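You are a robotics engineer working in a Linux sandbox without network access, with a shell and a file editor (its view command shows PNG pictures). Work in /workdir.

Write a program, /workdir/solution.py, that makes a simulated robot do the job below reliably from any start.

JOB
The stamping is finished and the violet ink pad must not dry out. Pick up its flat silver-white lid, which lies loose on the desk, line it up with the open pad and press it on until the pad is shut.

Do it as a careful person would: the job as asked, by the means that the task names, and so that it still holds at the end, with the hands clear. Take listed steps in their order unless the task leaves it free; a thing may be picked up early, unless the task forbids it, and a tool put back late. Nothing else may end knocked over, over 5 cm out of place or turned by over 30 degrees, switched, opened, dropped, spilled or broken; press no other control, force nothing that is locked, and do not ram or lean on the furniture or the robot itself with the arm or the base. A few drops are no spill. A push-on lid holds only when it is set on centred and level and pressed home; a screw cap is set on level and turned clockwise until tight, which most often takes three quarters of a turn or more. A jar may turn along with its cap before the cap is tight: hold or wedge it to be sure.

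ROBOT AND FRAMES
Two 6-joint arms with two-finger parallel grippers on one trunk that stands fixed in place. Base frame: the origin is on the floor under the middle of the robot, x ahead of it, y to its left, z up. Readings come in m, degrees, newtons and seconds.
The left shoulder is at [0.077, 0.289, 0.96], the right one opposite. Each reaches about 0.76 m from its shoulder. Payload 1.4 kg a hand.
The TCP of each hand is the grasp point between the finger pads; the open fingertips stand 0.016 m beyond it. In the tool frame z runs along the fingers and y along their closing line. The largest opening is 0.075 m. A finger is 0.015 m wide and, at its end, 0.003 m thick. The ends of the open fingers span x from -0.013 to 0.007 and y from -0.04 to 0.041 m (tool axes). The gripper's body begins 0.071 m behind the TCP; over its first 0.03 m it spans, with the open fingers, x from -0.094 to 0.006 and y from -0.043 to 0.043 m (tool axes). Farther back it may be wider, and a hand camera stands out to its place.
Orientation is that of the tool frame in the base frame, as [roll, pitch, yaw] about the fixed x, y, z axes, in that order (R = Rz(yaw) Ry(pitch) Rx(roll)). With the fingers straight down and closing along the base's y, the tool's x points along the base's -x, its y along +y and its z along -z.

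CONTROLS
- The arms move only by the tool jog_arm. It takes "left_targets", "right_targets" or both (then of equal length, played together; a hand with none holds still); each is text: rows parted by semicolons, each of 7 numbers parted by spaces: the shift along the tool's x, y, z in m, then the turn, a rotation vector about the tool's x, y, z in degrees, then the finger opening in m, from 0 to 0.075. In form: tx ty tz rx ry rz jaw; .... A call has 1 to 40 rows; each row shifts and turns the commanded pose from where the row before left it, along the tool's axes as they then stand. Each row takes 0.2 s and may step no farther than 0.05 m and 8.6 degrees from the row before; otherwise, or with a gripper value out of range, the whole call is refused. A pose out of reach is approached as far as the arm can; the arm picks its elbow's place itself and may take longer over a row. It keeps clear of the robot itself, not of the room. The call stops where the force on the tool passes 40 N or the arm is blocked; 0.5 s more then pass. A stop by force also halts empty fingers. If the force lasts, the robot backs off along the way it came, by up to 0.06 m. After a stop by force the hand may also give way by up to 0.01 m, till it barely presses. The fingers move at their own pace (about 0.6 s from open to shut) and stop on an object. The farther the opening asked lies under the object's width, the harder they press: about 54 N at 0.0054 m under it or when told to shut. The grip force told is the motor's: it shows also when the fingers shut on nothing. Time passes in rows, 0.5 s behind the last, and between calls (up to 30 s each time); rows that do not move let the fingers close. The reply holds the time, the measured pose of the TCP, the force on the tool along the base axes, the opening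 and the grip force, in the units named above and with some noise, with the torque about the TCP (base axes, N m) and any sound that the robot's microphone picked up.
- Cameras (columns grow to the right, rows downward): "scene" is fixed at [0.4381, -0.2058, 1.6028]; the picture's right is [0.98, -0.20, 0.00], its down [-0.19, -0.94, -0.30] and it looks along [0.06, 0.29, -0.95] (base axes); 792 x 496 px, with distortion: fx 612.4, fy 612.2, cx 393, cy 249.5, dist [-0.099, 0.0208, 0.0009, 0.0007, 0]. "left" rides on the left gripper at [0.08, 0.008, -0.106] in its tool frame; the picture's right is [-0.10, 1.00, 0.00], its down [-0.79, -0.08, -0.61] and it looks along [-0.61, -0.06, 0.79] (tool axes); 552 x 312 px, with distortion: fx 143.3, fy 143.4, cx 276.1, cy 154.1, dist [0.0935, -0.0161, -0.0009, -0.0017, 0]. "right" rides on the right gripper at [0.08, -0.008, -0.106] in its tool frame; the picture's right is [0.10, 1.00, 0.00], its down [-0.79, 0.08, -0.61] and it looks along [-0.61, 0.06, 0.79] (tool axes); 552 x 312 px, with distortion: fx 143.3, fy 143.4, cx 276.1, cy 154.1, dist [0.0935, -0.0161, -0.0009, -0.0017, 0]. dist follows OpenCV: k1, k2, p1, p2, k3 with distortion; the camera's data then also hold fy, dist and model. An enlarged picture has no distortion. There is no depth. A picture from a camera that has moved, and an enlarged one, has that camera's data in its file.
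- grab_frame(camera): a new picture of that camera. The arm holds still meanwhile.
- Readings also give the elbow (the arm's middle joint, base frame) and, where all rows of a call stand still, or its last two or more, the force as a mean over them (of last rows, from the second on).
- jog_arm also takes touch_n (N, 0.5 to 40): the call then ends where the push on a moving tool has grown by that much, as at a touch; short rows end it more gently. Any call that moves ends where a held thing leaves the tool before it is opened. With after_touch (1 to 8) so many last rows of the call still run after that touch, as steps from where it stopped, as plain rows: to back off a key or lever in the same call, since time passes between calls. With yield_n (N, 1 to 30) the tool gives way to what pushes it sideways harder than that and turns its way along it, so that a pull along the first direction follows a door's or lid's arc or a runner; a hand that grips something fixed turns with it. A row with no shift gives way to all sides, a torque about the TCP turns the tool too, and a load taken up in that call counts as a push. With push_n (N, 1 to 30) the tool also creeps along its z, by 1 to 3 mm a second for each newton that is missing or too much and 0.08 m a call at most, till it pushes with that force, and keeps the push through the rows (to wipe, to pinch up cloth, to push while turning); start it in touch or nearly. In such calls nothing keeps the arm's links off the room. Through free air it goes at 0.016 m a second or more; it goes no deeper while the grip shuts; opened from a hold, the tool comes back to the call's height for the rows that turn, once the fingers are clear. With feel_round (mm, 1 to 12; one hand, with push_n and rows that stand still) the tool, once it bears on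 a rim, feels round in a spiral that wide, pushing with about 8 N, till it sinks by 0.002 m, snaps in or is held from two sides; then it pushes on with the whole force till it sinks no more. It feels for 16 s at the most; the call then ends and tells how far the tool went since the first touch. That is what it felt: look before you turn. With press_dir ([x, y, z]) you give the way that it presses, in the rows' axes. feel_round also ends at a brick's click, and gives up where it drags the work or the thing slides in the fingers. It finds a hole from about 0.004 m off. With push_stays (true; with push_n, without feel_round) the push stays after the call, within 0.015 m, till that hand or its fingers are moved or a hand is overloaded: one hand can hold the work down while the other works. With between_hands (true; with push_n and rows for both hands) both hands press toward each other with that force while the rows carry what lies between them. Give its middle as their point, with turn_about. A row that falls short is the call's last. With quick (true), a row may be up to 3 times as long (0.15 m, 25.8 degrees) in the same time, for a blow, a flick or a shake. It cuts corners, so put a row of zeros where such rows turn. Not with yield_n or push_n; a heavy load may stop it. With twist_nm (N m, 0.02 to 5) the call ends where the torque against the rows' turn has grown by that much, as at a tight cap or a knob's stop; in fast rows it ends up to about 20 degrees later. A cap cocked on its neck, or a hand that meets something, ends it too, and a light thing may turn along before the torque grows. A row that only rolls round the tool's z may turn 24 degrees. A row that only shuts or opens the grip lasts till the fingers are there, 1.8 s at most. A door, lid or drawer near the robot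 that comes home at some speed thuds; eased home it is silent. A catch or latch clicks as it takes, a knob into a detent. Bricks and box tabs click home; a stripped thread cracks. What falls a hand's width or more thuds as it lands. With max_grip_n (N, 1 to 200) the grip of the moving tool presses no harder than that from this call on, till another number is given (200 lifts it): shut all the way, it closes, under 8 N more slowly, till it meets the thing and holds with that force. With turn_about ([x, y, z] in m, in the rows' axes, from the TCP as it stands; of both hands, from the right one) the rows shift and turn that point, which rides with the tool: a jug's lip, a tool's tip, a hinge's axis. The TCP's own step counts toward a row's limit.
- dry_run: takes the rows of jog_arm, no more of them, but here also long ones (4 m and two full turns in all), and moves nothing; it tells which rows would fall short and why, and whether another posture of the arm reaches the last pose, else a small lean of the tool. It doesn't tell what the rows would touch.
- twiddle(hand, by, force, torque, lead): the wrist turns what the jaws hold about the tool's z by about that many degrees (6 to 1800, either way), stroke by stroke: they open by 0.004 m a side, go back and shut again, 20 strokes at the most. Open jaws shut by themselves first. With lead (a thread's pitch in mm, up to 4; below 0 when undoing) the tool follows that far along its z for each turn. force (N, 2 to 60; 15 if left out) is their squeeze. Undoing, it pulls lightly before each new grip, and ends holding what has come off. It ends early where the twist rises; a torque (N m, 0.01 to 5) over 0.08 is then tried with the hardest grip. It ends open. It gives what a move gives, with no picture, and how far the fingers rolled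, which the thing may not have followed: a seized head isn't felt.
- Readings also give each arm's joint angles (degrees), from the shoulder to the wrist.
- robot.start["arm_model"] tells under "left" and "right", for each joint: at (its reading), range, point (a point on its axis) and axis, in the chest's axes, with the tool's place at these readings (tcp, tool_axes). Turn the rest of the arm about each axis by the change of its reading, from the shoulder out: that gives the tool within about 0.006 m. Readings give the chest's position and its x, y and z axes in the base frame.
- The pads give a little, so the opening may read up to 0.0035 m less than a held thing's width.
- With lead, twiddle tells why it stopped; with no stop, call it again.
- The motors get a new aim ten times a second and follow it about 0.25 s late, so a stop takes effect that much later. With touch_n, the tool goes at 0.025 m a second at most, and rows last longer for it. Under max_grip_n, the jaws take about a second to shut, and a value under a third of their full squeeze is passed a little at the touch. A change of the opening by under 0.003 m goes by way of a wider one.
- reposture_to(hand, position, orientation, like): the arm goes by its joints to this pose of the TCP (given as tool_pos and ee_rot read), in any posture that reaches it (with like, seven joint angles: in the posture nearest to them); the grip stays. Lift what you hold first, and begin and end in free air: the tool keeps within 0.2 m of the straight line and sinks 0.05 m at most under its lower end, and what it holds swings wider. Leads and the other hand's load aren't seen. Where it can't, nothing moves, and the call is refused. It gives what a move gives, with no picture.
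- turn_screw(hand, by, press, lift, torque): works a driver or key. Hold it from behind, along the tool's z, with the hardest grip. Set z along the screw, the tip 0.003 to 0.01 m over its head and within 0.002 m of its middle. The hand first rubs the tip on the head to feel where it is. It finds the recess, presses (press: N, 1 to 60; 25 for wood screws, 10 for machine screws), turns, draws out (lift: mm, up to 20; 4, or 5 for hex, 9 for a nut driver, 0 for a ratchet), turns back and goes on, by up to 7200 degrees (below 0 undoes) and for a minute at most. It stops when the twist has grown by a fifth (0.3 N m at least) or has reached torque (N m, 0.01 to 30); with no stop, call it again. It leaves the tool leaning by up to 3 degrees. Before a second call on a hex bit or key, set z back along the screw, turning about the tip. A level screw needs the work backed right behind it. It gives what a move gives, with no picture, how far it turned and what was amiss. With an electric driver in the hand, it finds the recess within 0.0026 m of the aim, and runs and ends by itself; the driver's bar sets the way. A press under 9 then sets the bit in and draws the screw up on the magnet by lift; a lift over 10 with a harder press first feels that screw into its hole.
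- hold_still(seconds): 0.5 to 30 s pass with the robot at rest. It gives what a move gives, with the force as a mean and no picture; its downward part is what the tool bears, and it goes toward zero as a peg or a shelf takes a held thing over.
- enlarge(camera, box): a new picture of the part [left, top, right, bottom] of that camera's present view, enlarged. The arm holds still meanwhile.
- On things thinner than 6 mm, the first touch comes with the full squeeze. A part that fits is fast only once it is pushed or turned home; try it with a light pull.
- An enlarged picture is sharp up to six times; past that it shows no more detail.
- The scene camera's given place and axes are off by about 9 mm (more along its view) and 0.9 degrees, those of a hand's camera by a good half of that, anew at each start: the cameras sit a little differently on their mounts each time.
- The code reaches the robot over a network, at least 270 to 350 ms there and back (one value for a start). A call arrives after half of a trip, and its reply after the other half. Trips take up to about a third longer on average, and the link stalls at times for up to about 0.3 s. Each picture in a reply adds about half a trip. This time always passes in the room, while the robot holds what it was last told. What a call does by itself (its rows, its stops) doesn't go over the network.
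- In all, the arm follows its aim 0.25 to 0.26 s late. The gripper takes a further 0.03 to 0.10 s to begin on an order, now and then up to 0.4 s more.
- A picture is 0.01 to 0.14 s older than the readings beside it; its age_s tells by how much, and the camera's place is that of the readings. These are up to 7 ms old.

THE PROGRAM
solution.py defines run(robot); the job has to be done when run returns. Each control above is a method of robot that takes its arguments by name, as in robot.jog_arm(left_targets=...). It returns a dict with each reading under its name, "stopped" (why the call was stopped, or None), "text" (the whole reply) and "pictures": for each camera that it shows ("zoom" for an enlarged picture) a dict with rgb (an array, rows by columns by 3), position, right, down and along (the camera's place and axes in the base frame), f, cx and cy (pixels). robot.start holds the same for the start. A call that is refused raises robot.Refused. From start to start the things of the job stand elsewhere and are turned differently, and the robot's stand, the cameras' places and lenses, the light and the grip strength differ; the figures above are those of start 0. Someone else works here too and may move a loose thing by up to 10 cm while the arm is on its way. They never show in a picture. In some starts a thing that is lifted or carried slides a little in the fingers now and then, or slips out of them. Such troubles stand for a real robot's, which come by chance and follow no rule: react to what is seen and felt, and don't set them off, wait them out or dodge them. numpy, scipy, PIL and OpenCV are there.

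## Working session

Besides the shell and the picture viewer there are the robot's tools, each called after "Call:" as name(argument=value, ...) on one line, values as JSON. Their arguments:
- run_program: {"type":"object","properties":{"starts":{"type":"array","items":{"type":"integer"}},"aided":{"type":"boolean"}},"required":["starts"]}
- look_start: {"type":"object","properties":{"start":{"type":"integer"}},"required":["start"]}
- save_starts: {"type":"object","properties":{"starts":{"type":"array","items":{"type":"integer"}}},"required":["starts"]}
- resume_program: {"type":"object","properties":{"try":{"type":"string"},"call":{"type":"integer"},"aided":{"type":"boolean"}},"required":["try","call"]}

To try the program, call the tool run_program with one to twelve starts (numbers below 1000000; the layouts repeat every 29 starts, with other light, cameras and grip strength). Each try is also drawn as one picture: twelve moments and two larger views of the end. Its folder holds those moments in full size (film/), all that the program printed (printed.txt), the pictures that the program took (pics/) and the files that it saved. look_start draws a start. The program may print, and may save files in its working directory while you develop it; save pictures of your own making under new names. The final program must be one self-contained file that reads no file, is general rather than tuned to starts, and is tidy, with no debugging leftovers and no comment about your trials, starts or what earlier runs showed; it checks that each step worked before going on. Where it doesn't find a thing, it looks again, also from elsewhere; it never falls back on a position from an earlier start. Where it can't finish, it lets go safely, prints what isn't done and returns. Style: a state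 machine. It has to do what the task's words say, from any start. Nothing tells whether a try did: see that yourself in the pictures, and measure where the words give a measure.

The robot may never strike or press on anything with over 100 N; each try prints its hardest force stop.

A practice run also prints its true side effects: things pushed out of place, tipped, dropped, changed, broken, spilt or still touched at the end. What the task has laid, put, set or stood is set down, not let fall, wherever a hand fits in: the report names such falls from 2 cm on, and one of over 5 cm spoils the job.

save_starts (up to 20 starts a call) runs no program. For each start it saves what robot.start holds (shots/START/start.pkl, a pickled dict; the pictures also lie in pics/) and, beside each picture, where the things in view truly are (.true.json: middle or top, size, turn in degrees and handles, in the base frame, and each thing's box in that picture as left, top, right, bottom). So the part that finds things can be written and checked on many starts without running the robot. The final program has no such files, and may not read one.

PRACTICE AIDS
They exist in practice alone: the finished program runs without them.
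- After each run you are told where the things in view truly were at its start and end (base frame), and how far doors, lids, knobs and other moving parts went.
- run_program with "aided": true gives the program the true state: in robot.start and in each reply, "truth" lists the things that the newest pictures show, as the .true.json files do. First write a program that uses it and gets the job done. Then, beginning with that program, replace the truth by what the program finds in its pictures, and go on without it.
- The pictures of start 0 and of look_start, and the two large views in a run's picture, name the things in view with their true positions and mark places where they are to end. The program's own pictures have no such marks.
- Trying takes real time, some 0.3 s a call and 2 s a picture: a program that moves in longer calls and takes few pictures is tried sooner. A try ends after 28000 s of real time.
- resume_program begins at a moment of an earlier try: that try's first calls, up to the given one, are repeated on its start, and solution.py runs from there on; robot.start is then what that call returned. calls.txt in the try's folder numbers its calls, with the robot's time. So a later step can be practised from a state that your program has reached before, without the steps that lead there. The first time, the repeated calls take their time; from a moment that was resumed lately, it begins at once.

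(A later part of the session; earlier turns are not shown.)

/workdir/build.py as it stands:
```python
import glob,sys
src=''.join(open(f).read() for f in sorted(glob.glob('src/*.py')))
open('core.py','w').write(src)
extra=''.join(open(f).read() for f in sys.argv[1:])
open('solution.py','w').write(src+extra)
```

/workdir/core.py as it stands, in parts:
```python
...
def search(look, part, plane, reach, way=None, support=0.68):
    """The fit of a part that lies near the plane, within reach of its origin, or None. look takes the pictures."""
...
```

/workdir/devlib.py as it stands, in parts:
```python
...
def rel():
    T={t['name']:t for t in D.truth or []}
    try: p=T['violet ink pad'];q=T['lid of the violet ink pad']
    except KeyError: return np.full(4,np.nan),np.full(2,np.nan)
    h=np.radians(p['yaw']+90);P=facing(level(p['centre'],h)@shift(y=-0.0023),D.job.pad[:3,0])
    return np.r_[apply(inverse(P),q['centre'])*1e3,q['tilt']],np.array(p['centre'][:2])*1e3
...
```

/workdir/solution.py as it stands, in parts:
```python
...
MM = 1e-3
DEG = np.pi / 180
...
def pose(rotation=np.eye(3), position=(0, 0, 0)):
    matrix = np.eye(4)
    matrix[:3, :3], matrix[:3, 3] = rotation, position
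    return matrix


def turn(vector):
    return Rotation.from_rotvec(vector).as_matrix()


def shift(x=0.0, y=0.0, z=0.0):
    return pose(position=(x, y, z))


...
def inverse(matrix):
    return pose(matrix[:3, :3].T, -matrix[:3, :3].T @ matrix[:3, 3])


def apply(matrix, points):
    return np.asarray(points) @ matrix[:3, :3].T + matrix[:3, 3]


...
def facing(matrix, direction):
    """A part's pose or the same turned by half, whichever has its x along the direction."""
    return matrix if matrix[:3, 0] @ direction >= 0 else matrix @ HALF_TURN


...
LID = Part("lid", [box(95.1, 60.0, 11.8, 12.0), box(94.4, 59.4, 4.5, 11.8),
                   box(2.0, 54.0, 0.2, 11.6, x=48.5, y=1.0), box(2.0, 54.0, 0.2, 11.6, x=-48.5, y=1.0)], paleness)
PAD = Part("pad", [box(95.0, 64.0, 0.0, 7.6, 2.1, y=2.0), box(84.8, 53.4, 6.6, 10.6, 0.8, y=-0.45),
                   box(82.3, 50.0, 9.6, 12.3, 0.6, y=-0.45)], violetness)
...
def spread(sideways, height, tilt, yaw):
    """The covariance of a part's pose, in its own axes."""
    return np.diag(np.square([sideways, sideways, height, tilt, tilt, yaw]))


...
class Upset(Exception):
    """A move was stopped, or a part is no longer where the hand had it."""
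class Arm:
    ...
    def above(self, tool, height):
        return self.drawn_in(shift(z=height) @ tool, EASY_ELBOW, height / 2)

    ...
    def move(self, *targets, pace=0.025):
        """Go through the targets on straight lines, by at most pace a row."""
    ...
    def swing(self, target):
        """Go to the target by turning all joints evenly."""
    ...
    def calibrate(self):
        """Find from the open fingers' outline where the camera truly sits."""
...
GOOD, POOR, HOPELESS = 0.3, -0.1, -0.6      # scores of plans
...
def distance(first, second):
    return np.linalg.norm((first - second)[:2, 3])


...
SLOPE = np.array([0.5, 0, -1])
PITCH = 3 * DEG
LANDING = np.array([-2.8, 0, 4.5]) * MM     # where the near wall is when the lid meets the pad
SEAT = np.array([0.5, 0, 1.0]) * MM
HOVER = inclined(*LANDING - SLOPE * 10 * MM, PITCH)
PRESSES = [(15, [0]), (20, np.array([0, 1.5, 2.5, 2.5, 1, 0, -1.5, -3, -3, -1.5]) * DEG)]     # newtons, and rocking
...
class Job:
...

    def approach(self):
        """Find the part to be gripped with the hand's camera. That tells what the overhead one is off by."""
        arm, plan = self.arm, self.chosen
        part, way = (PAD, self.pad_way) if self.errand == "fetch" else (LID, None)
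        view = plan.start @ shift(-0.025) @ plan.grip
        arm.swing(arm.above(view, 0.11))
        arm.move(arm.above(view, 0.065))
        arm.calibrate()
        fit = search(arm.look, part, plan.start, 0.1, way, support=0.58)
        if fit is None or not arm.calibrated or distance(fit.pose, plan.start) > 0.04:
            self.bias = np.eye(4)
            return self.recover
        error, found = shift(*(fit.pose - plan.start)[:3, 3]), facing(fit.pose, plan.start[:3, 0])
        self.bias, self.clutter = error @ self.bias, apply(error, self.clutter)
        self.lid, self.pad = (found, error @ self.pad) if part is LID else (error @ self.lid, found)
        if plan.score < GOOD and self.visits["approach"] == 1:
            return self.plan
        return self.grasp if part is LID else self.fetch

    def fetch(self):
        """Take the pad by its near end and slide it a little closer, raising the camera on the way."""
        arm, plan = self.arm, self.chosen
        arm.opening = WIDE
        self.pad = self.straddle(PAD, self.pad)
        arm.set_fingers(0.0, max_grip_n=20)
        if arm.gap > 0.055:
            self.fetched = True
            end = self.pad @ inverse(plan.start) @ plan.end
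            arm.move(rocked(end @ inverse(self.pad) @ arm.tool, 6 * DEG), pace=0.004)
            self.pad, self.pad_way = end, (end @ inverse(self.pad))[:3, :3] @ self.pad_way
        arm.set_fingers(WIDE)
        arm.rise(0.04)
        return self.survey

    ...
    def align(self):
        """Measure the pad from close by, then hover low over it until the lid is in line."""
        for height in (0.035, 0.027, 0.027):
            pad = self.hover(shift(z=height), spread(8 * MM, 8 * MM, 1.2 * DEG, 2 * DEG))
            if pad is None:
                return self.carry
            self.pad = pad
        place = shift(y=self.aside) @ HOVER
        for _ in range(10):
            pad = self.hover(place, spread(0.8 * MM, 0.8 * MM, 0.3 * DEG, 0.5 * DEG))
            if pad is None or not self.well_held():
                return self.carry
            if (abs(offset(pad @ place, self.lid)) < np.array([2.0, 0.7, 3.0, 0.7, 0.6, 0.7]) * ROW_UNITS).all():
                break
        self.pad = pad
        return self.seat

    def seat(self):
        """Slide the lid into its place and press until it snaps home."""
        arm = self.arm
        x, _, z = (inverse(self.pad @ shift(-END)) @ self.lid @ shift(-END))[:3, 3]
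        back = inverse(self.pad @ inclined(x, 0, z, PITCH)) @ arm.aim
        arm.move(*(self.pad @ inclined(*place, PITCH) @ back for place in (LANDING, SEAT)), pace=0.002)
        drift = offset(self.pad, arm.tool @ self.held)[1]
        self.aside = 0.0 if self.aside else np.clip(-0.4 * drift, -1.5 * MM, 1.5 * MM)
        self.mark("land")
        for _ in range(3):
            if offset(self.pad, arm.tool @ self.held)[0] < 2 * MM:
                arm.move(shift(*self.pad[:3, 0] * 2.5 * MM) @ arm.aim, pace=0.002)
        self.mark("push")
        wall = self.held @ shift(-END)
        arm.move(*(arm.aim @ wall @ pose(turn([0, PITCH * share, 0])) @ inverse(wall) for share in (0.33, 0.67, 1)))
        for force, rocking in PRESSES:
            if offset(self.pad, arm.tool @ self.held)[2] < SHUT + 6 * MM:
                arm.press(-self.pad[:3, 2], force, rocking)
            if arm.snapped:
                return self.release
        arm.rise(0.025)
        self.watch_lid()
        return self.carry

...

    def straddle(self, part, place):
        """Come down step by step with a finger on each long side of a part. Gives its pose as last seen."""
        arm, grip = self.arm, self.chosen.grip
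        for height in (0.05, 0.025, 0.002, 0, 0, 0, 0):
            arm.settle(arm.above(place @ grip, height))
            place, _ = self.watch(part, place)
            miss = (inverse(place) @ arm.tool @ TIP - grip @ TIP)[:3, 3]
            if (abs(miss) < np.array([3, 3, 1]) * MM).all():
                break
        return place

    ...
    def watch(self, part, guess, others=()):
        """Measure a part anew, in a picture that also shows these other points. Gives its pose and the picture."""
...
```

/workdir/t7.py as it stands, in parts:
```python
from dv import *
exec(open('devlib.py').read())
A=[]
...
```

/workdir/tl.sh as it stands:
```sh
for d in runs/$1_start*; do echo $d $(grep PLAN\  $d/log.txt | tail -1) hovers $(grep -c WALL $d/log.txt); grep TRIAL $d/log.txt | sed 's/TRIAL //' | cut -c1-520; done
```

View /workdir/mine/v.png

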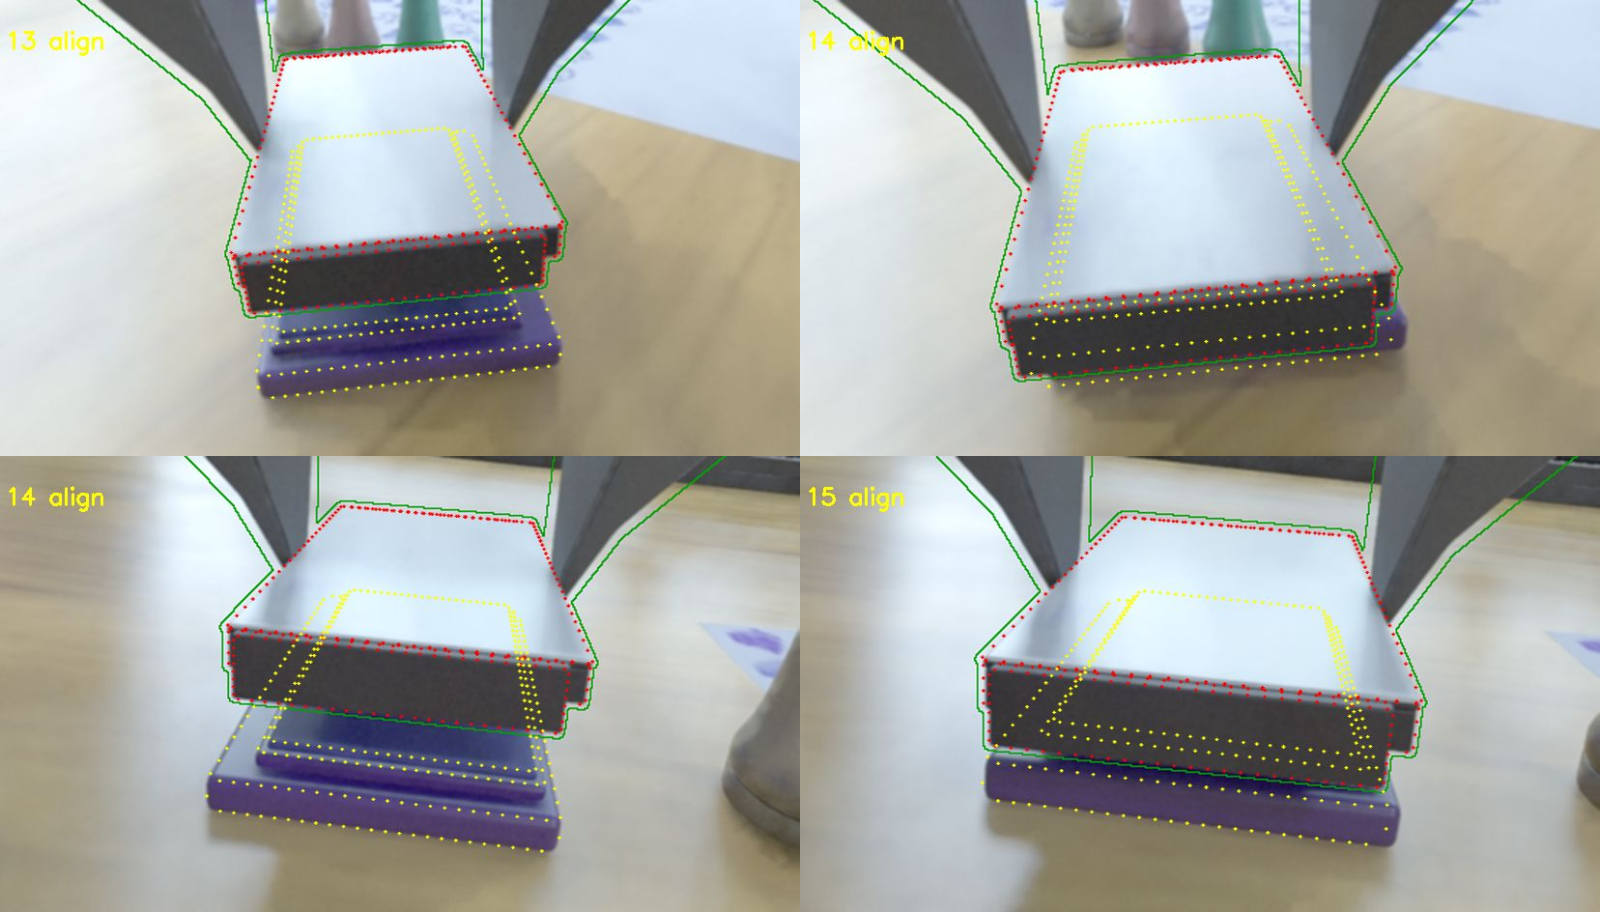

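```bash
cd /workdir && cat > tt.py <<'EOF'
import re,sys,glob,numpy as np
for d in sorted(sum((glob.glob('runs/%s_start*'%a) for a in sys.argv[1:]),[])):
    L=open(d+'/log.txt').read().split('\n')
    lid=None;out=[];state=''
    for l in L:
        if l[:1].isupper() and not l.startswith('TRIAL'): state=l.split()[0]
        m=re.match(r'\s+\d+ (lid|pad) \[([^\]]*)\]',l)
        if not m: continue
        v=np.array(m[2].split(),float)
        if m[1]=='lid' and state=='GRASP' and 'vio' in l: lid=v
        if m[1]=='pad' and 'WALL' in l and len(out)<5:
            w=np.array(re.search(r'WALL \[([^\]]*)\]',l)[1].split(),float);t=np.array(re.search(r'T\[([^\]]*)\]',l)[1].split(),float)
            out.append('pad(%4.1f %4.1f) rel(%4.1f %4.1f) T%.0f'%(v[3],v[4],w[3],w[4],t[3]));h=v[5]
    if lid is not None and out: print(d[5:], 'lid(%4.1f %4.1f) h%4.0f|'%(lid[3],lid[4],h),' | '.join(out[:1]+out[2:]))
EOF
python3 tt.py 023 025
```

```text
023_start20 lid(-1.3 -1.4) h  -4| pad(-1.7 -0.4) rel( 1.3  0.2) T2 | pad(-1.9 -0.5) rel( 0.3  0.4) T2 | pad(-1.8 -0.5) rel( 0.3 -1.1) T1 | pad(-1.8 -0.5) rel(-0.1 -1.3) T0
023_start23 lid( 2.4  5.7) h -84| pad(-0.9  0.4) rel( 0.6 -0.5) T5 | pad(-4.3  3.0) rel( 3.4 -2.6) T5 | pad(-4.5  3.2) rel(-0.2  0.5) T1 | pad(-4.5  3.2) rel( 0.2 -0.4) T1
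023_start24 lid(-1.7  2.5) h -64| pad(-3.7  0.8) rel( 4.3 -1.1) T5 | pad(-3.8  0.8) rel( 0.1  0.5) T0 | pad(-3.8  0.8) rel(-0.3 -1.5) T2 | pad(-3.8  0.8) rel(-0.0 -1.3) T2
023_start25 lid( 1.2 -2.5) h -29| pad( 0.4 -0.1) rel(-0.5 -0.3) T3 | pad( 0.5 -0.1) rel( 0.0  0.2) T3 | pad( 0.5 -0.1) rel( 0.2 -1.2) T2 | pad( 0.8 -0.2) rel( 0.3  1.4) T4
023_start28 lid( 0.2  3.4) h  -3| pad(-0.2  1.2) rel(-0.5 -1.4) T4 | pad(-0.2  1.2) rel( 0.0 -0.1) T2 | pad(-0.2  1.2) rel( 0.1 -1.0) T3 | pad(-0.2  1.2) rel( 0.2 -1.7) T4
023_start32 lid( 0.2 -2.5) h  -2| pad(-0.1  0.1) rel( 0.7  0.7) T3 | pad(-0.3  0.1) rel( 0.1  0.4) T3 | pad(-0.3  0.0) rel(-0.2 -1.6) T1
023_start38 lid(-0.8 -2.7) h -41| pad( 0.0 -0.3) rel(-0.1 -0.3) T3 | pad( 0.0 -0.3) rel(-0.1  0.4) T3 | pad( 0.0 -0.3) rel(-0.1 -1.6) T2 | pad( 0.0 -0.3) rel(-0.1 -1.4) T2
023_start44 lid( 0.6 -3.9) h-106| pad( 1.4  0.2) rel(-0.8 -0.1) T3 | pad( 3.2 -1.0) rel(-3.9  1.2) T5 | pad( 3.4 -1.1) rel(-0.3 -0.1) T1 | pad( 3.5 -1.1) rel( 0.0 -0.1) T1
023_start46 lid( 5.2 -2.3) h   2| pad( 2.1  0.1) rel(-1.4 -0.5) T5 | pad(-0.0  0.1) rel( 0.4 -0.9) T5 | pad( 4.8 -3.1) rel(-4.2  3.0) T5 | pad( 4.5 -3.1) rel(-0.5  0.9) T2
023_start50 lid( 0.2 -0.6) h  13| pad( 0.0 -0.0) rel(-0.5  1.3) T2 | pad( 0.0 -0.1) rel(-0.4  0.5) T1 | pad( 0.1 -0.0) rel( 0.3 -1.2) T1
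023_start51 lid( 2.8  0.4) h  11| pad( 3.0 -0.7) rel(-3.4  0.7) T3 | pad( 3.1 -0.8) rel( 0.3  0.5) T1 | pad( 3.0 -0.8) rel(-0.0 -1.7) T2
023_start55 lid(-2.0  1.8) h  12| pad(-1.3  0.4) rel( 0.9 -0.6) T2 | pad(-1.5  0.4) rel( 0.3  0.2) T1 | pad(-1.5  0.4) rel(-0.3 -1.6) T3 | pad(-1.5  0.4) rel( 0.3 -0.9) T2
025_start17 lid( 5.6 -1.9) h   0| pad( 2.5  0.2) rel(-1.7 -1.0) T4 | pad( 2.8  0.2) rel(-0.1  0.4) T4 | pad( 2.9  0.2) rel(-0.2  0.0) T4 | pad( 3.0  0.1) rel(-0.5 -2.7) T2
025_start23 lid( 1.8  5.6) h -84| pad(-0.9  0.3) rel( 1.1 -0.5) T6 | pad(-4.4  2.9) rel( 3.6 -2.3) T4 | pad(-4.5  3.2) rel(-0.3  0.7) T2 | pad(-4.5  3.2) rel(-0.8  0.3) T1
025_start25 lid( 0.9 -2.7) h -28| pad( 0.3 -0.5) rel(-0.2 -0.1) T3 | pad( 0.4 -0.5) rel(-0.2  0.5) T3 | pad( 0.4 -0.5) rel( 0.1  0.4) T3 | pad( 0.5 -0.4) rel(-0.0 -2.7) T1
025_start38 lid(-0.8 -2.7) h -41| pad(-0.2 -0.5) rel(-0.1 -0.2) T3 | pad(-0.2 -0.5) rel(-0.1  0.6) T4 | pad(-0.2 -0.5) rel(-0.0 -0.2) T3 | pad(-0.2 -0.5) rel( 0.0 -3.0) T1
025_start44 lid( 0.6 -3.9) h-107| pad( 1.4  0.0) rel(-0.7 -0.1) T3 | pad( 1.7  0.1) rel(-0.3  0.2) T3 | pad( 1.7  0.1) rel(-0.3 -0.0) T3 | pad( 1.8  0.1) rel( 0.2 -3.2) T4
025_start55 lid(-2.1  1.8) h  12| pad(-1.4  0.4) rel( 0.6 -0.6) T2 | pad(-1.6  0.4) rel( 0.6  0.3) T1 | pad(-1.6  0.4) rel( 0.3  0.0) T1 | pad(-1.6  0.4) rel(-0.3 -3.0) T4
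```

```bash
cd /workdir && cat > ed.py <<'EOF'
def sub(path, old, new):
    s=open(path).read()
    assert s.count(old)==1,(path,old,s.count(old))
    open(path,'w').write(s.replace(old,new))
def between(path, start, end, new):
    s=open(path).read()
    assert s.count(start)==1,(path,start,s.count(start))
    i=s.index(start);j=s.index(end,i)
    open(path,'w').write(s[:i]+new+s[j:])
a,b,c,k,e,f,g=['src/%s.py'%n for n in 'a_geometry b_shapes c_vision d_kinematics e_arm f_plan g_job'.split()]
d='devlib.py'
EOF
python3 - <<'EOF'
from ed import *
between(g,"    def approach(self):","    def fetch(self):",'''    def approach(self):
        """Find the errand's first part with the hand's camera. That tells what the overhead one is off by.

        The pad comes before the lid: only an empty hand sees enough of it to tell how it seems to be tilted.
        """
        part, place = (LID, self.lid) if self.errand == "relay" else (PAD, self.pad)
        found = self.sight(part, place)
        error = shift(*(found - place)[:3, 3])
        self.bias, self.clutter = error @ self.bias, apply(error, self.clutter)
        self.lid, self.pad = (found, error @ self.pad) if part is LID else (error @ self.lid, found)
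        if self.chosen.score < GOOD and self.visits["approach"] == 1:
            return self.plan
        if self.errand == "shut":
            self.lid = self.sight(LID, self.lid)
        return self.fetch if self.errand == "fetch" else self.grasp

''')
sub(g,"    def straddle(self, part, place):",'''    def sight(self, part, place):
        """Look at a part from above and behind where the hand will work on it. Gives its pose."""
        arm, view = self.arm, place @ shift(-0.025) @ self.chosen.grip
        arm.swing(arm.above(view, 0.11))
        arm.move(arm.above(view, 0.065))
        if not arm.calibrated:
            arm.calibrate()
        fit = search(arm.look, part, place, 0.1, self.pad_way if part is PAD else None, support=0.58)
        if fit is None or not arm.calibrated or distance(fit.pose, place) > 0.04:
            self.bias = np.eye(4)
            raise Upset(f"the {part.name} is not where it was")
        return self.watch(part, facing(fit.pose, place[:3, 0]))[0]

    def straddle(self, part, place):''')
sub(g,"PITCH = 3 * DEG","PITCH = 2.5 * DEG")
sub(g,"LANDING = np.array([-2.8, 0, 4.5])","LANDING = np.array([-1.5, 0, 4.5])")
sub(g,"SEAT = np.array([0.5, 0, 1.0]) * MM","SEAT = LANDING + SLOPE * 3.5 * MM")
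sub(g,"SLOPE * 10 * MM, PITCH","SLOPE * 11 * MM, PITCH")
sub(g,"spread(8 * MM, 8 * MM, 1.2 * DEG, 2 * DEG)","spread(8 * MM, 8 * MM, 0.6 * DEG, 2 * DEG)")
sub(g,"""        arm.move(*(arm.aim @ wall @ pose(turn([0, PITCH * share, 0])) @ inverse(wall) for share in (0.33, 0.67, 1)))
""","""        arm.move(arm.aim @ wall @ pose(turn([0, PITCH, 0]), (-2.5 * MM, 0, 0)) @ inverse(wall), pace=0.001)
""")
EOF
python3 build.py devlib.py && python3 -c "import ast;ast.parse(open('solution.py').read())"
```

```text
(no output)
```

Call:
run_program(starts=[25,38,44,55,23,17,28,46], aided=true)

```text
start 25: the program ran to its end; ended at 114 s after 57 calls; force stops 0; side effects: none; picture: runs/026_start25/film.png
truly, at the start (base frame, m): violet ink pad middle [0.539, -0.027, 0.766], turned -117.0 degrees; lid of the violet ink pad middle [0.53, 0.08, 0.766], turned -90.0 degrees; teal smile stamp middle [0.553, -0.123, 0.782], turned -90.0 degrees; cover of the teal stamp middle [0.553, -0.123, 0.763], turned -90.0 degrees; pink wink stamp middle [0.588, -0.115, 0.782], turned -50.0 degrees; cover of the pink stamp middle [0.588, -0.115, 0.763], turned -50.0 degrees; half stamped sheet middle [0.573, -0.241, 0.76], its own corners [[0.413, -0.155, 0.76], [0.439, -0.364, 0.76], [0.734, -0.327, 0.76], [0.708, -0.119, 0.761]], 100% lying open; cream heart stamp middle [0.621, -0.109, 0.782], turned -100.0 degrees
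truly, at the end (base frame, m): violet ink pad middle [0.547, -0.029, 0.766], turned -117.0 degrees; teal smile stamp middle [0.553, -0.123, 0.782], turned -90.0 degrees; half stamped sheet middle [0.573, -0.241, 0.76], its own corners [[0.413, -0.155, 0.76], [0.439, -0.364, 0.76], [0.734, -0.327, 0.76], [0.708, -0.119, 0.761]], 100% lying open
The pad is shut.
SP (shut left t33 a-5 h-27 s0.43) AG CAS <snap> release withdraw t=114

start 38: the program ran to its end; ended at 117 s after 58 calls; force stops 0; side effects: none; picture: runs/026_start38/film.png
truly, at the start (base frame, m): violet ink pad middle [0.491, 0.008, 0.766], turned 49.0 degrees; lid of the violet ink pad middle [0.53, 0.13, 0.766], turned -90.0 degrees; teal smile stamp middle [0.553, -0.073, 0.782], turned -90.0 degrees; cover of the teal stamp middle [0.553, -0.073, 0.763], turned -90.0 degrees; pink wink stamp middle [0.588, -0.065, 0.782], turned -50.0 degrees; cover of the pink stamp middle [0.588, -0.065, 0.763], turned -50.0 degrees; half stamped sheet middle [0.573, -0.191, 0.76], its own corners [[0.413, -0.105, 0.76], [0.439, -0.314, 0.76], [0.734, -0.277, 0.76], [0.708, -0.069, 0.761]], 100% lying open; cream heart stamp middle [0.621, -0.059, 0.782], turned -100.0 degrees; cover of the cream stamp middle [0.621, -0.059, 0.763], turned -100.0 degrees
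truly, at the end (base frame, m): violet ink pad middle [0.494, 0.007, 0.766], turned 49.0 degrees; lid of the violet ink pad middle [0.496, 0.009, 0.77], turned -131.0 degrees
The pad is shut.
SP (shut left t30 a-5 h-40 s0.45) AG CAS <snap> release withdraw t=117

start 44: the program ran to its end; ended at 135 s after 64 calls; force stops 0; side effects: none; picture: runs/026_start44/film.png
truly, at the start (base frame, m): violet ink pad middle [0.436, -0.056, 0.766], turned -13.0 degrees; lid of the violet ink pad middle [0.48, 0.08, 0.766], turned -90.0 degrees; teal smile stamp middle [0.503, -0.123, 0.782], turned -90.0 degrees; cover of the teal stamp middle [0.503, -0.123, 0.763], turned -90.0 degrees; pink wink stamp middle [0.538, -0.115, 0.782], turned -50.0 degrees; cover of the pink stamp middle [0.538, -0.115, 0.763], turned -50.0 degrees; half stamped sheet middle [0.523, -0.241, 0.76], its own corners [[0.363, -0.155, 0.76], [0.389, -0.364, 0.76], [0.684, -0.327, 0.76], [0.658, -0.119, 0.761]], 100% lying open; cream heart stamp middle [0.571, -0.109, 0.782], turned -100.0 degrees; cover of the cream stamp middle [0.571, -0.109, 0.763], turned -100.0 degrees
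truly, at the end (base frame, m): violet ink pad middle [0.438, -0.06, 0.766], turned -13.0 degrees; lid of the violet ink pad middle [0.441, -0.061, 0.77], turned 167.0 degrees; half stamped sheet middle [0.523, -0.241, 0.76], its own corners [[0.363, -0.155, 0.76], [0.389, -0.364, 0.76], [0.684, -0.327, 0.76], [0.658, -0.119, 0.761]], 100% lying open; teal smile stamp middle [0.503, -0.123, 0.782], turned -90.0 degrees; cover of the teal stamp middle [0.503, -0.123, 0.763], turned -90.0 degrees; pink wink stamp middle [0.538, -0.115, 0.782], turned -50.0 degrees; cover of the pink stamp middle [0.538, -0.115, 0.763], turned -50.0 degrees
The pad is shut.
SP (shut left t33 a-5 h-104 s0.39) AG CAS <snap> release withdraw t=135

start 55: the program ran to its end; ended at 106 s after 56 calls; force stops 0; side effects: none; picture: runs/026_start55/film.png
truly, at the start (base frame, m): violet ink pad middle [0.451, 0.022, 0.766], turned 99.0 degrees; lid of the violet ink pad middle [0.53, 0.13, 0.766], turned -90.0 degrees; teal smile stamp middle [0.553, -0.073, 0.782], turned -90.0 degrees; pink wink stamp middle [0.588, -0.065, 0.782], turned -50.0 degrees; half stamped sheet middle [0.573, -0.191, 0.76], its own corners [[0.413, -0.105, 0.76], [0.439, -0.314, 0.76], [0.734, -0.277, 0.76], [0.708, -0.069, 0.761]], 100% lying open; cream heart stamp middle [0.621, -0.059, 0.782], turned -100.0 degrees
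truly, at the end (base frame, m): violet ink pad middle [0.456, 0.021, 0.766], turned 97.0 degrees; lid of the violet ink pad middle [0.456, 0.024, 0.77], turned -83.0 degrees; half stamped sheet middle [0.573, -0.191, 0.76], its own corners [[0.413, -0.105, 0.76], [0.439, -0.314, 0.76], [0.734, -0.277, 0.76], [0.708, -0.069, 0.761]], 100% lying open
The pad is shut.
SP (shut left t30 a-5 h10 s0.46) AG CAS <snap> release withdraw t=106

start 23: the program ran to its end; ended at 146 s after 71 calls; force stops 0; side effects: none; picture: runs/026_start23/film.png
truly, at the start (base frame, m): violet ink pad middle [0.431, -0.07, 0.766], turned -173.0 degrees; lid of the violet ink pad middle [0.53, 0.03, 0.766], turned -90.0 degrees; teal smile stamp middle [0.553, -0.173, 0.782], turned -90.0 degrees; cover of the teal stamp middle [0.553, -0.173, 0.763], turned -90.0 degrees; pink wink stamp middle [0.588, -0.165, 0.782], turned -50.0 degrees; cover of the pink stamp middle [0.588, -0.165, 0.763], turned -50.0 degrees; half stamped sheet middle [0.573, -0.291, 0.76], its own corners [[0.413, -0.205, 0.76], [0.439, -0.414, 0.76], [0.734, -0.377, 0.76], [0.708, -0.169, 0.761]], 100% lying open; cream heart stamp middle [0.621, -0.159, 0.782], turned -100.0 degrees; cover of the cream stamp middle [0.621, -0.159, 0.763], turned -100.0 degrees
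truly, at the end (base frame, m): violet ink pad middle [0.431, -0.071, 0.766], turned -172.0 degrees; lid of the violet ink pad middle [0.428, -0.071, 0.77], turned -172.0 degrees; teal smile stamp middle [0.553, -0.173, 0.782], turned -90.0 degrees; cover of the teal stamp middle [0.553, -0.173, 0.763], turned -90.0 degrees; half stamped sheet middle [0.573, -0.291, 0.76], its own corners [[0.413, -0.205, 0.76], [0.439, -0.414, 0.76], [0.734, -0.377, 0.76], [0.708, -0.169, 0.761]], 100% lying open
The pad is shut.
SP (shut left t33 a-5 h-83 s0.41) AG CAS <snap> release withdraw t=146

start 17: the program ran to its end; ended at 144 s after 72 calls; force stops 0; side effects: none; picture: runs/026_start17/film.png
truly, at the start (base frame, m): violet ink pad middle [0.595, -0.026, 0.766], turned -88.0 degrees; lid of the violet ink pad middle [0.48, 0.08, 0.766], turned -90.0 degrees; teal smile stamp middle [0.503, -0.123, 0.782], turned -90.0 degrees; cover of the teal stamp middle [0.503, -0.123, 0.763], turned -90.0 degrees; pink wink stamp middle [0.538, -0.115, 0.782], turned -50.0 degrees; cover of the pink stamp middle [0.538, -0.115, 0.763], turned -50.0 degrees; half stamped sheet middle [0.523, -0.241, 0.76], its own corners [[0.363, -0.155, 0.76], [0.389, -0.364, 0.76], [0.684, -0.327, 0.76], [0.658, -0.119, 0.761]], 100% lying open; cream heart stamp middle [0.571, -0.109, 0.782], turned -100.0 degrees; cover of the cream stamp middle [0.571, -0.109, 0.763], turned -100.0 degrees
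truly, at the end (base frame, m): violet ink pad middle [0.597, -0.023, 0.766], turned -87.0 degrees; half stamped sheet middle [0.523, -0.241, 0.76], its own corners [[0.363, -0.155, 0.76], [0.389, -0.364, 0.76], [0.684, -0.327, 0.76], [0.658, -0.119, 0.761]], 100% lying open; teal smile stamp middle [0.503, -0.123, 0.782], turned -90.0 degrees; cover of the teal stamp middle [0.503, -0.123, 0.763], turned -90.0 degrees; pink wink stamp middle [0.538, -0.115, 0.782], turned -50.0 degrees; cover of the pink stamp middle [0.538, -0.115, 0.763], turned -50.0 degrees
The pad is shut.
SP (shut right t39 a-5 h2 s0.40) AG grasp CAS <snap> release withdraw t=144

start 28: the program ran to its end; ended at 115 s after 57 calls; force stops 0; side effects: none; picture: runs/026_start28/film.png
truly, at the start (base frame, m): violet ink pad middle [0.52, -0.022, 0.766], turned 84.0 degrees; lid of the violet ink pad middle [0.48, 0.08, 0.766], turned -90.0 degrees; half stamped sheet middle [0.523, -0.241, 0.76], its own corners [[0.363, -0.155, 0.76], [0.389, -0.364, 0.76], [0.684, -0.327, 0.76], [0.658, -0.119, 0.761]], 100% lying open; teal smile stamp middle [0.503, -0.123, 0.782], turned -90.0 degrees; cover of the teal stamp middle [0.503, -0.123, 0.763], turned -90.0 degrees; pink wink stamp middle [0.538, -0.115, 0.782], turned -50.0 degrees; lid of the red ink pad middle [0.44, -0.78, 0.77], turned -86.0 degrees; cream heart stamp middle [0.571, -0.109, 0.782], turned -100.0 degrees; red ink pad middle [0.44, -0.778, 0.766], turned -86.0 degrees
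truly, at the end (base frame, m): violet ink pad middle [0.521, -0.024, 0.766], turned 83.0 degrees; half stamped sheet middle [0.523, -0.241, 0.76], its own corners [[0.363, -0.155, 0.76], [0.389, -0.364, 0.76], [0.684, -0.327, 0.76], [0.658, -0.119, 0.761]], 100% lying open; teal smile stamp middle [0.503, -0.123, 0.782], turned -90.0 degrees; cover of the teal stamp middle [0.503, -0.123, 0.763], turned -90.0 degrees; pink wink stamp middle [0.538, -0.115, 0.782], turned -50.0 degrees; cover of the pink stamp middle [0.538, -0.115, 0.763], turned -50.0 degrees
The pad is shut.
SP (shut left t33 a-5 h-6 s0.44) AG CAS <snap> release withdraw t=115

start 46: the program ran to its end; ended at 110 s after 55 calls; force stops 0; side effects: none; picture: runs/026_start46/film.png
truly, at the start (base frame, m): violet ink pad middle [0.595, -0.026, 0.766], turned -88.0 degrees; teal smile stamp middle [0.503, -0.123, 0.782], turned -90.0 degrees; pink wink stamp middle [0.538, -0.115, 0.782], turned -50.0 degrees; lid of the violet ink pad middle [0.48, 0.08, 0.766], turned -90.0 degrees; cream heart stamp middle [0.571, -0.109, 0.782], turned -100.0 degrees; half stamped sheet middle [0.523, -0.241, 0.76], its own corners [[0.363, -0.155, 0.76], [0.389, -0.364, 0.76], [0.684, -0.327, 0.76], [0.658, -0.119, 0.761]], 100% lying open
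truly, at the end (base frame, m): violet ink pad middle [0.598, -0.024, 0.766], turned -87.0 degrees; half stamped sheet middle [0.523, -0.241, 0.76], its own corners [[0.363, -0.155, 0.76], [0.389, -0.364, 0.76], [0.684, -0.327, 0.76], [0.658, -0.119, 0.761]], 100% lying open; teal smile stamp middle [0.503, -0.123, 0.782], turned -90.0 degrees; cover of the teal stamp middle [0.503, -0.123, 0.763], turned -90.0 degrees; pink wink stamp middle [0.538, -0.115, 0.782], turned -50.0 degrees
The pad is shut.
SP (shut right t42 a-5 h2 s0.38) AG CAS <snap> release withdraw t=110
```

```bash
cd /workdir && sh tl.sh 026; python3 tt.py 026; grep -v "trail" runs/026_start17/log.txt | cut -c1-150 | head -36
```

```text
runs/026_start17 PLAN shut right t39 a-5 h2 s0.40 hovers 6
tip7.1 | hov[-8.7 -0.0 18.2 -0.0 -2.4 -0.3] T[-9.1 0.6 18.0 2.0] F1 p0 | land[3.2 1.8 7.5 -3.0] T[0.0 3.3 9.0 3.0] F2 p3 | push[3.2 1.8 7.5 -3.0] T[0.0 3.3 9.0 3.0] F2 p3 | lev[4.9 3.0 5.6 -1.1] T[-1.0 2.4 8.0 1.0] F2 p5 | fail[5.2 2.6 5.5 -1.2] T[0.0 2.3 7.0 1.0] F1 p5 | SNAP[2.2 1.1 2.0 -0.6] T[-0.1 0.3 4.0 0.0] F0 p4
runs/026_start23 PLAN shut left t33 a-5 h-83 s0.41 hovers 14
tip5.9 | hov[-7.2 3.2 16.8 0.1 -2.7 -0.0] T[-9.9 3.5 19.0 2.0] F1 p0 | land[0.6 0.2 5.4 -2.8] T[-3.2 0.7 7.0 2.0] F1 p0 | push[3.6 0.4 5.4 -2.9] T[0.6 -0.8 6.0 2.0] F2 p1 | lev[3.7 2.0 4.9 -0.9] T[0.7 0.2 5.0 1.0] F0 p2 | SNAP[3.7 1.8 3.5 -0.7] T[0.6 -0.8 4.0 0.0] F2 p2
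runs/026_start25 PLAN shut left t33 a-5 h-27 s0.43 hovers 7
tip8.5 | hov[-7.7 0.5 18.1 0.2 -2.4 0.1] T[-8.0 0.5 18.0 2.0] F1 p0 | land[1.9 0.4 5.1 -2.7] T[0.0 0.1 6.0 3.0] F1 p3 | push[6.1 -0.2 5.2 -3.1] T[-0.4 -1.3 6.0 3.0] F1 p7 | lev[7.2 -0.1 4.3 -1.2] T[0.0 0.1 6.0 1.0] F1 p9 | SNAP[7.1 0.0 3.2 -1.0] T[-0.4 -1.3 4.0 0.0] F1 p8
runs/026_start28 PLAN shut left t33 a-5 h-6 s0.44 hovers 7
tip8.5 | hov[-6.0 0.5 15.7 0.0 -2.5 0.0] T[-8.3 -0.2 17.0 2.0] F1 p0 | land[0.4 -1.1 8.0 -2.8] T[-2.2 -0.5 9.0 3.0] F2 p0 | push[3.4 -2.2 8.4 -3.0] T[-1.1 -1.4 9.0 3.0] F0 p2 | lev[4.0 -2.7 7.9 -1.0] T[-0.1 -1.3 7.0 1.0] F1 p2 | SNAP[3.2 -2.4 4.5 -0.7] T[-0.2 -0.3 4.0 0.0] F1 p2
runs/026_start38 PLAN shut left t30 a-5 h-40 s0.45 hovers 6
tip8.1 | hov[-8.4 -0.2 17.0 -0.2 -2.5 -0.1] T[-8.4 -0.3 17.0 2.0] F1 p0 | land[2.6 0.8 5.7 -3.0] T[0.2 0.5 6.0 3.0] F2 p2 | push[2.6 0.8 5.7 -3.0] T[0.2 0.5 6.0 3.0] F2 p2 | lev[2.9 2.2 4.6 -1.2] T[0.2 0.5 6.0 1.0] F2 p3 | SNAP[2.8 0.0 3.3 -0.7] T[0.2 0.5 4.0 0.0] F1 p3
runs/026_start44 PLAN shut left t33 a-5 h-104 s0.39 hovers 10
tip7.2 | hov[-5.8 0.5 17.2 -0.2 -2.2 -0.1] T[-6.7 0.2 17.0 2.0] F1 p0 | land[-0.1 -0.5 6.7 -2.5] T[0.5 -0.1 6.0 2.0] F1 p2 | push[4.2 1.3 6.1 -2.4] T[-0.5 -0.4 6.0 2.0] F2 p5 | lev[4.1 2.0 5.2 -0.8] T[0.2 0.9 5.0 0.0] F3 p5 | SNAP[4.8 2.2 4.4 -0.3] T[-0.7 0.6 4.0 0.0] F4 p6
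runs/026_start46 PLAN shut right t42 a-5 h2 s0.38 hovers 6
tip7.4 | hov[-7.7 -0.5 18.0 -0.1 -2.4 -0.1] T[-7.1 0.5 18.0 2.0] F1 p0 | land[2.8 1.8 6.0 -2.8] T[-0.1 0.3 6.0 3.0] F2 p4 | push[2.8 1.8 6.0 -2.8] T[-0.1 0.3 6.0 3.0] F2 p4 | lev[2.9 1.8 4.9 -1.2] T[-0.1 -0.7 6.0 1.0] F2 p5 | SNAP[3.6 1.9 3.6 -0.8] T[-0.1 -0.7 3.0 0.0] F0 p6
runs/026_start55 PLAN shut left t30 a-5 h10 s0.46 hovers 6
tip5.3 | hov[-6.9 0.4 16.1 -0.1 -2.3 0.1] T[-7.7 -0.1 17.0 3.0] F2 p0 | land[-0.4 0.3 5.7 -2.5] T[-1.8 -1.0 6.0 3.0] F2 p1 | push[4.5 -2.3 6.3 -2.5] T[0.3 -0.3 6.0 3.0] F0 p4 | lev[5.4 -2.7 5.1 -0.6] T[0.3 -0.3 5.0 1.0] F2 p5 | SNAP[5.3 -2.1 3.9 -0.3] T[0.3 -0.3 4.0 1.0] F2 p5
026_start17 lid( 5.3 -1.8) h   2| pad( 4.0 -3.3) rel( 0.4 -0.4) T1 | pad( 4.0 -3.3) rel( 0.1 -0.1) T0 | pad( 4.0 -3.3) rel(-0.4  0.6) T1 | pad( 4.0 -3.2) rel(-0.0 -2.5) T2
026_start23 lid( 2.2  5.7) h -84| pad(-4.9  2.6) rel( 0.2 -0.7) T1 | pad(-4.9  2.6) rel(-0.4  0.7) T1 | pad(-4.8  2.6) rel( 0.3 -0.4) T0 | pad(-4.9  2.6) rel(-0.2 -2.4) T2
026_start25 lid( 0.9 -2.7) h -26| pad( 1.7 -2.5) rel( 0.2 -0.6) T1 | pad( 1.7 -2.5) rel(-0.2  0.6) T1 | pad( 1.7 -2.5) rel( 0.1 -0.2) T0 | pad( 1.7 -2.5) rel(-0.0 -2.4) T2
026_start28 lid( 0.7  3.3) h  -3| pad( 0.1  3.6) rel( 0.2 -0.4) T0 | pad( 0.1  3.6) rel( 0.3  0.3) T0 | pad( 0.1  3.6) rel( 0.1  0.3) T1 | pad( 0.2  3.6) rel( 0.3 -2.0) T2
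026_start38 lid(-0.8 -2.7) h -40| pad( 0.6 -3.2) rel(-0.1 -0.5) T1 | pad( 0.5 -3.2) rel(-0.0  0.1) T0 | pad( 0.5 -3.2) rel(-0.1  0.0) T0 | pad( 0.5 -3.2) rel(-0.3 -2.4) T2
026_start44 lid( 0.6 -3.9) h-105| pad( 3.9  0.3) rel( 0.5  0.3) T1 | pad( 3.9  0.3) rel( 0.1 -0.1) T0 | pad( 3.9  0.3) rel( 0.0  0.1) T1 | pad( 3.9  0.3) rel(-0.1 -2.8) T2
026_start46 lid( 5.1 -2.3) h   2| pad( 4.0 -3.7) rel( 0.2 -0.4) T1 | pad( 4.0 -3.7) rel( 0.0  0.1) T1 | pad( 4.0 -3.7) rel( 0.1 -0.1) T1 | pad( 4.0 -3.7) rel(-0.2 -1.9) T2
026_start55 lid(-2.0  1.7) h  12| pad(-2.2  1.6) rel(-0.2  0.0) T1 | pad(-2.2  1.6) rel( 0.2  0.1) T0 | pad(-2.2  1.7) rel( 0.0 -0.0) T1 | pad(-2.2  1.7) rel( 0.2 -2.1) T2
SURVEY t=0
   1 lid [473.7 79.2 740.3 -0.5 1.0 0.1] s0.89 n266  vio(595 -26 766 y2 t0) lid(480 80 766 y0 t0)
   2 pad [587.8 -28.4 743.3 0.1 0.7 2.2] s0.91 n98  vio(595 -26 766 y2 t0) lid(480 80 766 y0 t0)
PLAN t=5
   PLAN shut right t39 a-5 h2 s0.40
APPROACH t=19
   CAL True [2.5 -1.1 0.8 -0.1 -0.0 -0.6]
   3 pad [596.1 -10.8 775.2 4.0 -3.1 1.9] s0.89 n102  vio(595 -26 766 y2 t0) lid(480 80 766 y0 t0)
   4 pad [596.3 -10.8 775.1 4.1 -3.2 1.9] s0.89 n102  vio(595 -26 766 y2 t0) lid(480 80 766 y0 t0)
   5 lid [475.3 104.1 772.6 4.8 -1.2 -0.9] s0.77 n242 tip [-22.0 0.8 84.5 37.7] vio(595 -26 766 y2 t0) lid(480 80 766 y0 t0)
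   6 lid [475.9 104.6 771.6 5.2 -0.9 -0.5] s0.79 n242 tip [-23.1 1.2 85.3 38.0] vio(595 -26 766 y2 t0) lid(480 80 766 y0 t0)
GRASP t=32
   7 lid [477.2 101.1 772.5 5.5 -1.0 -0.2] s0.77 n242 tip [-5.5 11.4 66.7 39.5] vio(595 -26 766 y2 t0) lid(480 80 766 y0 t0)
   8 lid [476.4 98.8 773.2 5.6 -1.4 -0.0] s0.78 n242 tip [-4.0 5.9 35.0 39.0] vio(595 -26 766 y2 t0) lid(480 80 766 y0 t0)
   9 lid [475.5 96.7 773.6 5.5 -1.8 -0.0] s0.75 n241 tip [-6.1 1.6 9.9 38.5] vio(595 -26 766 y2 t0) lid(480 80 766 y0 t0)
   10 lid [475.3 96.6 773.8 5.3 -1.8 -0.5] s0.74 n241 tip [-4.8 0.4 9.4 39.1] vio(595 -26 766 y2 t0) lid(480 80 766 y0 t0)
   11 lid [475.5 96.5 773.1 5.3 -1.8 -0.6] s0.74 n242 tip [-6.0 1.4 9.8 39.0] vio(595 -26 766 y2 t0) lid(480 80 766 y0 t0)
   12 lid [475.6 96.4 773.4 5.3 -1.8 -0.7] s0.75 n240 tip [-5.7 0.3 8.4 39.0] vio(595 -26 766 y2 t0) lid(480 80 766 y0 t0)
   FINGERS gap 58.6 room 48 F [-2.7 -3.2 -0.2]
   13 lid [474.6 93.9 773.9 4.9 -1.6 -0.8] s0.71 n219 tip [-6.7 0.0 4.9 38.7] 
   FINGERS gap 74.6 room 48 F [0.2 1.8 -0.6]
GRASP t=68
   14 lid [475.9 97.8 773.2 5.0 -1.1 -0.8] s0.74 n242 tip [-6.2 -0.4 57.3 39.4] vio(595 -26 766 y2 t0) lid(479 78 766 y0 t0)
   15 lid [475.5 96.5 772.8 5.5 -1.4 -0.3] s0.77 n242 tip [-5.7 5.2 35.7 38.8] vio(595 -26 766 y2 t0) lid(479 78 766 y0 t0)
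   16 lid [474.7 94.6 773.7 5.5 -1.9 -0.2] s0.74 n240 tip [-5.9 1.7 9.8 38.7] vio(595 -26 766 y2 t0) lid(479 78 766 y0 t0)
   17 lid [474.5 94.7 773.6 5.3 -1.8 -0.6] s0.73 n237 tip [-3.8 -1.0 8.7 39.2] vio(595 -26 766 y2 t0) lid(479 78 766 y0 t0)
   FINGERS gap 58.6 room 50 F [0.1 2.1 1.3]
   18 lid [474.9 92.8 774.5 5.5 -1.9 -0.2] s0.77 n218 tip [-5.3 0.1 7.1 38.8] 
   19 lid [470.8 86.8 800.3 4.1 -0.7 -0.1] s0.76 n218 tip [-5.4 0.1 7.2 38.7] 
CARRY t=88
   20 lid [604.3 -11.4 823.2 4.4 -3.6 1.6] s0.82 n218 tip [-5.3 0.0 7.1 38.7] 
   21 pad [597.0 -14.8 774.0 4.0 -3.3 1.8] s0.87 n62 WALL [10.2 6.6 48.1 0.4 -0.4 -0.1] T[9.2 7.0 49.0 1.0] 
ALIGN t=97
   22 lid [589.4 -19.7 802.7 3.3 -2.3 1.7] s0.76 n214 tip [-5.3 0.1 7.1 38.8] 
   22 pad [596.1 -16.1 774.8 4.0 -3.2 1.7] s0.86 n38 WALL [-5.2 -1.4 29.2 -0.7 0.9 -0.0] T[-6.1 -0.5 29.0 1.0] 
   23 lid [594.8 -17.5 801.0 4.0 -3.4 2.0] s0.78 n213 tip [-5.7 0.0 7.4 38.6] 
```

```bash
cd /workdir && for s in 23 44; do grep -v "lid \[" runs/026_start$s/log.txt | sed -n '/ALIGN/,/SEAT/p' | sed 's/pad \[[^]]*\]//' | cut -c1-150 | paste - - ; done
```

```text
ALIGN t=70	      trail [0.2 0.5 0.4 -0.7 0.5 0.3] sense [ 1  1  1 -1  1  1]
   15  s0.77 n36 WALL [-2.9 0.4 31.6 -0.5 0.4 -0.3] T[-3.2 0.7 31.0 1.0] 	      trail [0.2 0.4 0.3 -0.9 0.3 0.3] sense [ 1  1 -1 -1  1  1]
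   16  s0.83 n31 WALL [-3.5 -0.9 22.6 -0.4 0.7 0.1] T[-4.3 -0.2 22.0 1.0] 	      trail [0.3 0.6 -0.0 -0.6 0.4 0.4] sense [ 1  1 -1 -1  1  1]
   17  s0.78 n34 WALL [-0.3 3.3 26.3 0.3 -0.4 0.1] T[-1.9 3.5 27.0 0.0] 	      trail [0.3 0.6 -0.4 -0.5 0.5 0.4] sense [ 1  1 -1 -1  1  1]
   18  s0.82 n26 WALL [-9.1 0.0 12.8 -0.2 -2.4 -0.2] T[-12.4 -0.2 17.0 2.0] 	      trail [0.4 0.6 -0.3 -0.6 0.6 0.4] sense [ 1  1 -1 -1  1  1]
   19  s0.88 n25 WALL [-8.3 1.2 14.0 -0.2 -2.4 -0.0] T[-11.2 1.7 18.0 2.0] 	      trail [0.3 0.7 -0.3 -0.6 0.5 0.5] sense [ 1  1 -1 -1  1  1]
   20  s0.85 n26 WALL [-7.1 2.5 16.1 0.3 -2.5 -0.1] T[-10.0 2.5 20.0 2.0] 	      trail [0.3 0.6 -0.2 -0.7 0.6 0.4] sense [ 1  1 -1 -1  1  1]
   21  s0.83 n25 WALL [-7.5 1.3 14.1 -0.3 -2.4 -0.2] T[-10.2 1.5 18.0 2.0] 	      trail [0.3 0.6 -0.4 -0.4 0.4 0.4] sense [ 1  1 -1 -1  1  1]
   22  s0.81 n25 WALL [-7.7 1.2 13.7 0.3 -2.4 0.1] T[-11.2 1.7 18.0 2.0] 	      trail [0.3 0.6 -0.1 -0.8 0.4 0.4] sense [ 1  1 -1 -1  1  1]
   23  s0.81 n26 WALL [-8.2 1.9 16.3 -0.0 -2.3 -0.1] T[-11.0 2.6 20.0 2.0] 	      trail [0.2 0.6 -0.1 -0.8 0.2 0.4] sense [ 1  1 -1 -1  1  1]
   24  s0.82 n26 WALL [-7.3 1.8 14.6 0.3 -2.3 0.0] T[-10.2 1.5 18.0 2.0] 	      trail [0.3 0.6 -0.3 -0.6 0.3 0.3] sense [ 1  1 -1 -1  1  1]
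   25  s0.82 n24 WALL [-8.0 1.6 13.7 0.1 -2.6 -0.0] T[-11.2 1.7 18.0 2.0] 	      trail [0.2 0.7 -0.4 -0.6 0.2 0.3] sense [ 1  1 -1 -1  1  1]
   26  s0.85 n25 WALL [-7.4 1.0 13.9 -0.0 -2.4 -0.1] T[-10.3 0.5 18.0 2.0] 	      trail [0.3 0.6 -0.2 -0.7 0.3 0.4] sense [ 1  1 -1 -1  1  1]
   27  s0.84 n26 WALL [-7.1 3.2 14.6 0.1 -2.7 -0.0] T[-9.9 3.5 19.0 2.0] 	SEAT t=124
ALIGN t=73	      trail [0.1 0.8 0.3 -0.4 0.1 0.2] sense [ 1  1  1 -1  1  1]
   15  s0.80 n39 WALL [-1.3 4.0 34.3 0.1 0.1 -0.1] T[-2.3 3.3 34.0 1.0] 	      trail [0.2 1.0 -0.2 -0.2 0.3 0.4] sense [ 1  1  1 -1  1  1]
   16  s0.80 n34 WALL [-1.5 1.8 25.6 0.1 -0.1 -0.0] T[-1.9 1.4 26.0 0.0] 	      trail [0.3 1.0 -0.3 -0.1 0.2 0.2] sense [ 1  1  1 -1  1  1]
   17  s0.79 n36 WALL [0.1 1.6 26.3 0.0 0.1 0.3] T[-0.7 0.6 26.0 1.0] 	      trail [0.2 1.2 -0.4 -0.2 0.3 0.2] sense [ 1  1  1 -1  1  1]
   18  s0.77 n29 WALL [-5.2 1.5 17.9 -0.1 -2.8 0.0] T[-6.0 1.4 20.0 2.0] 	      trail [0.4 0.9 -0.3 -0.4 0.6 0.4] sense [ 1  1  1 -1  1  1]
   19  s0.76 n25 WALL [-7.7 -0.1 11.4 -0.7 -2.4 -0.0] T[-8.7 -0.2 14.0 2.0] 	      trail [0.3 0.8 -0.2 -0.6 0.4 0.3] sense [ 1  1  1 -1  1  1]
   20  s0.85 n28 WALL [-5.6 1.9 15.2 -0.0 -2.0 -0.1] T[-7.0 1.2 17.0 2.0] 	      trail [0.3 0.9 0.0 -0.8 0.4 0.4] sense [ 1  1  1 -1  1  1]
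   21  s0.79 n30 WALL [-5.8 4.3 18.4 0.4 -2.6 -0.1] T[-7.4 3.2 21.0 2.0] 	      trail [0.3 0.8 0.1 -0.4 0.3 0.3] sense [ 1  1  1 -1  1  1]
   22  s0.85 n28 WALL [-4.8 4.2 14.2 0.3 -2.4 0.0] T[-5.5 3.6 16.0 2.0] 	      trail [0.2 0.9 -0.0 -0.5 0.2 0.2] sense [ 1  1  1 -1  1  1]
   23  s0.78 n27 WALL [-5.8 0.6 15.4 -0.2 -2.2 -0.1] T[-6.7 0.2 17.0 2.0] 	SEAT t=111
```

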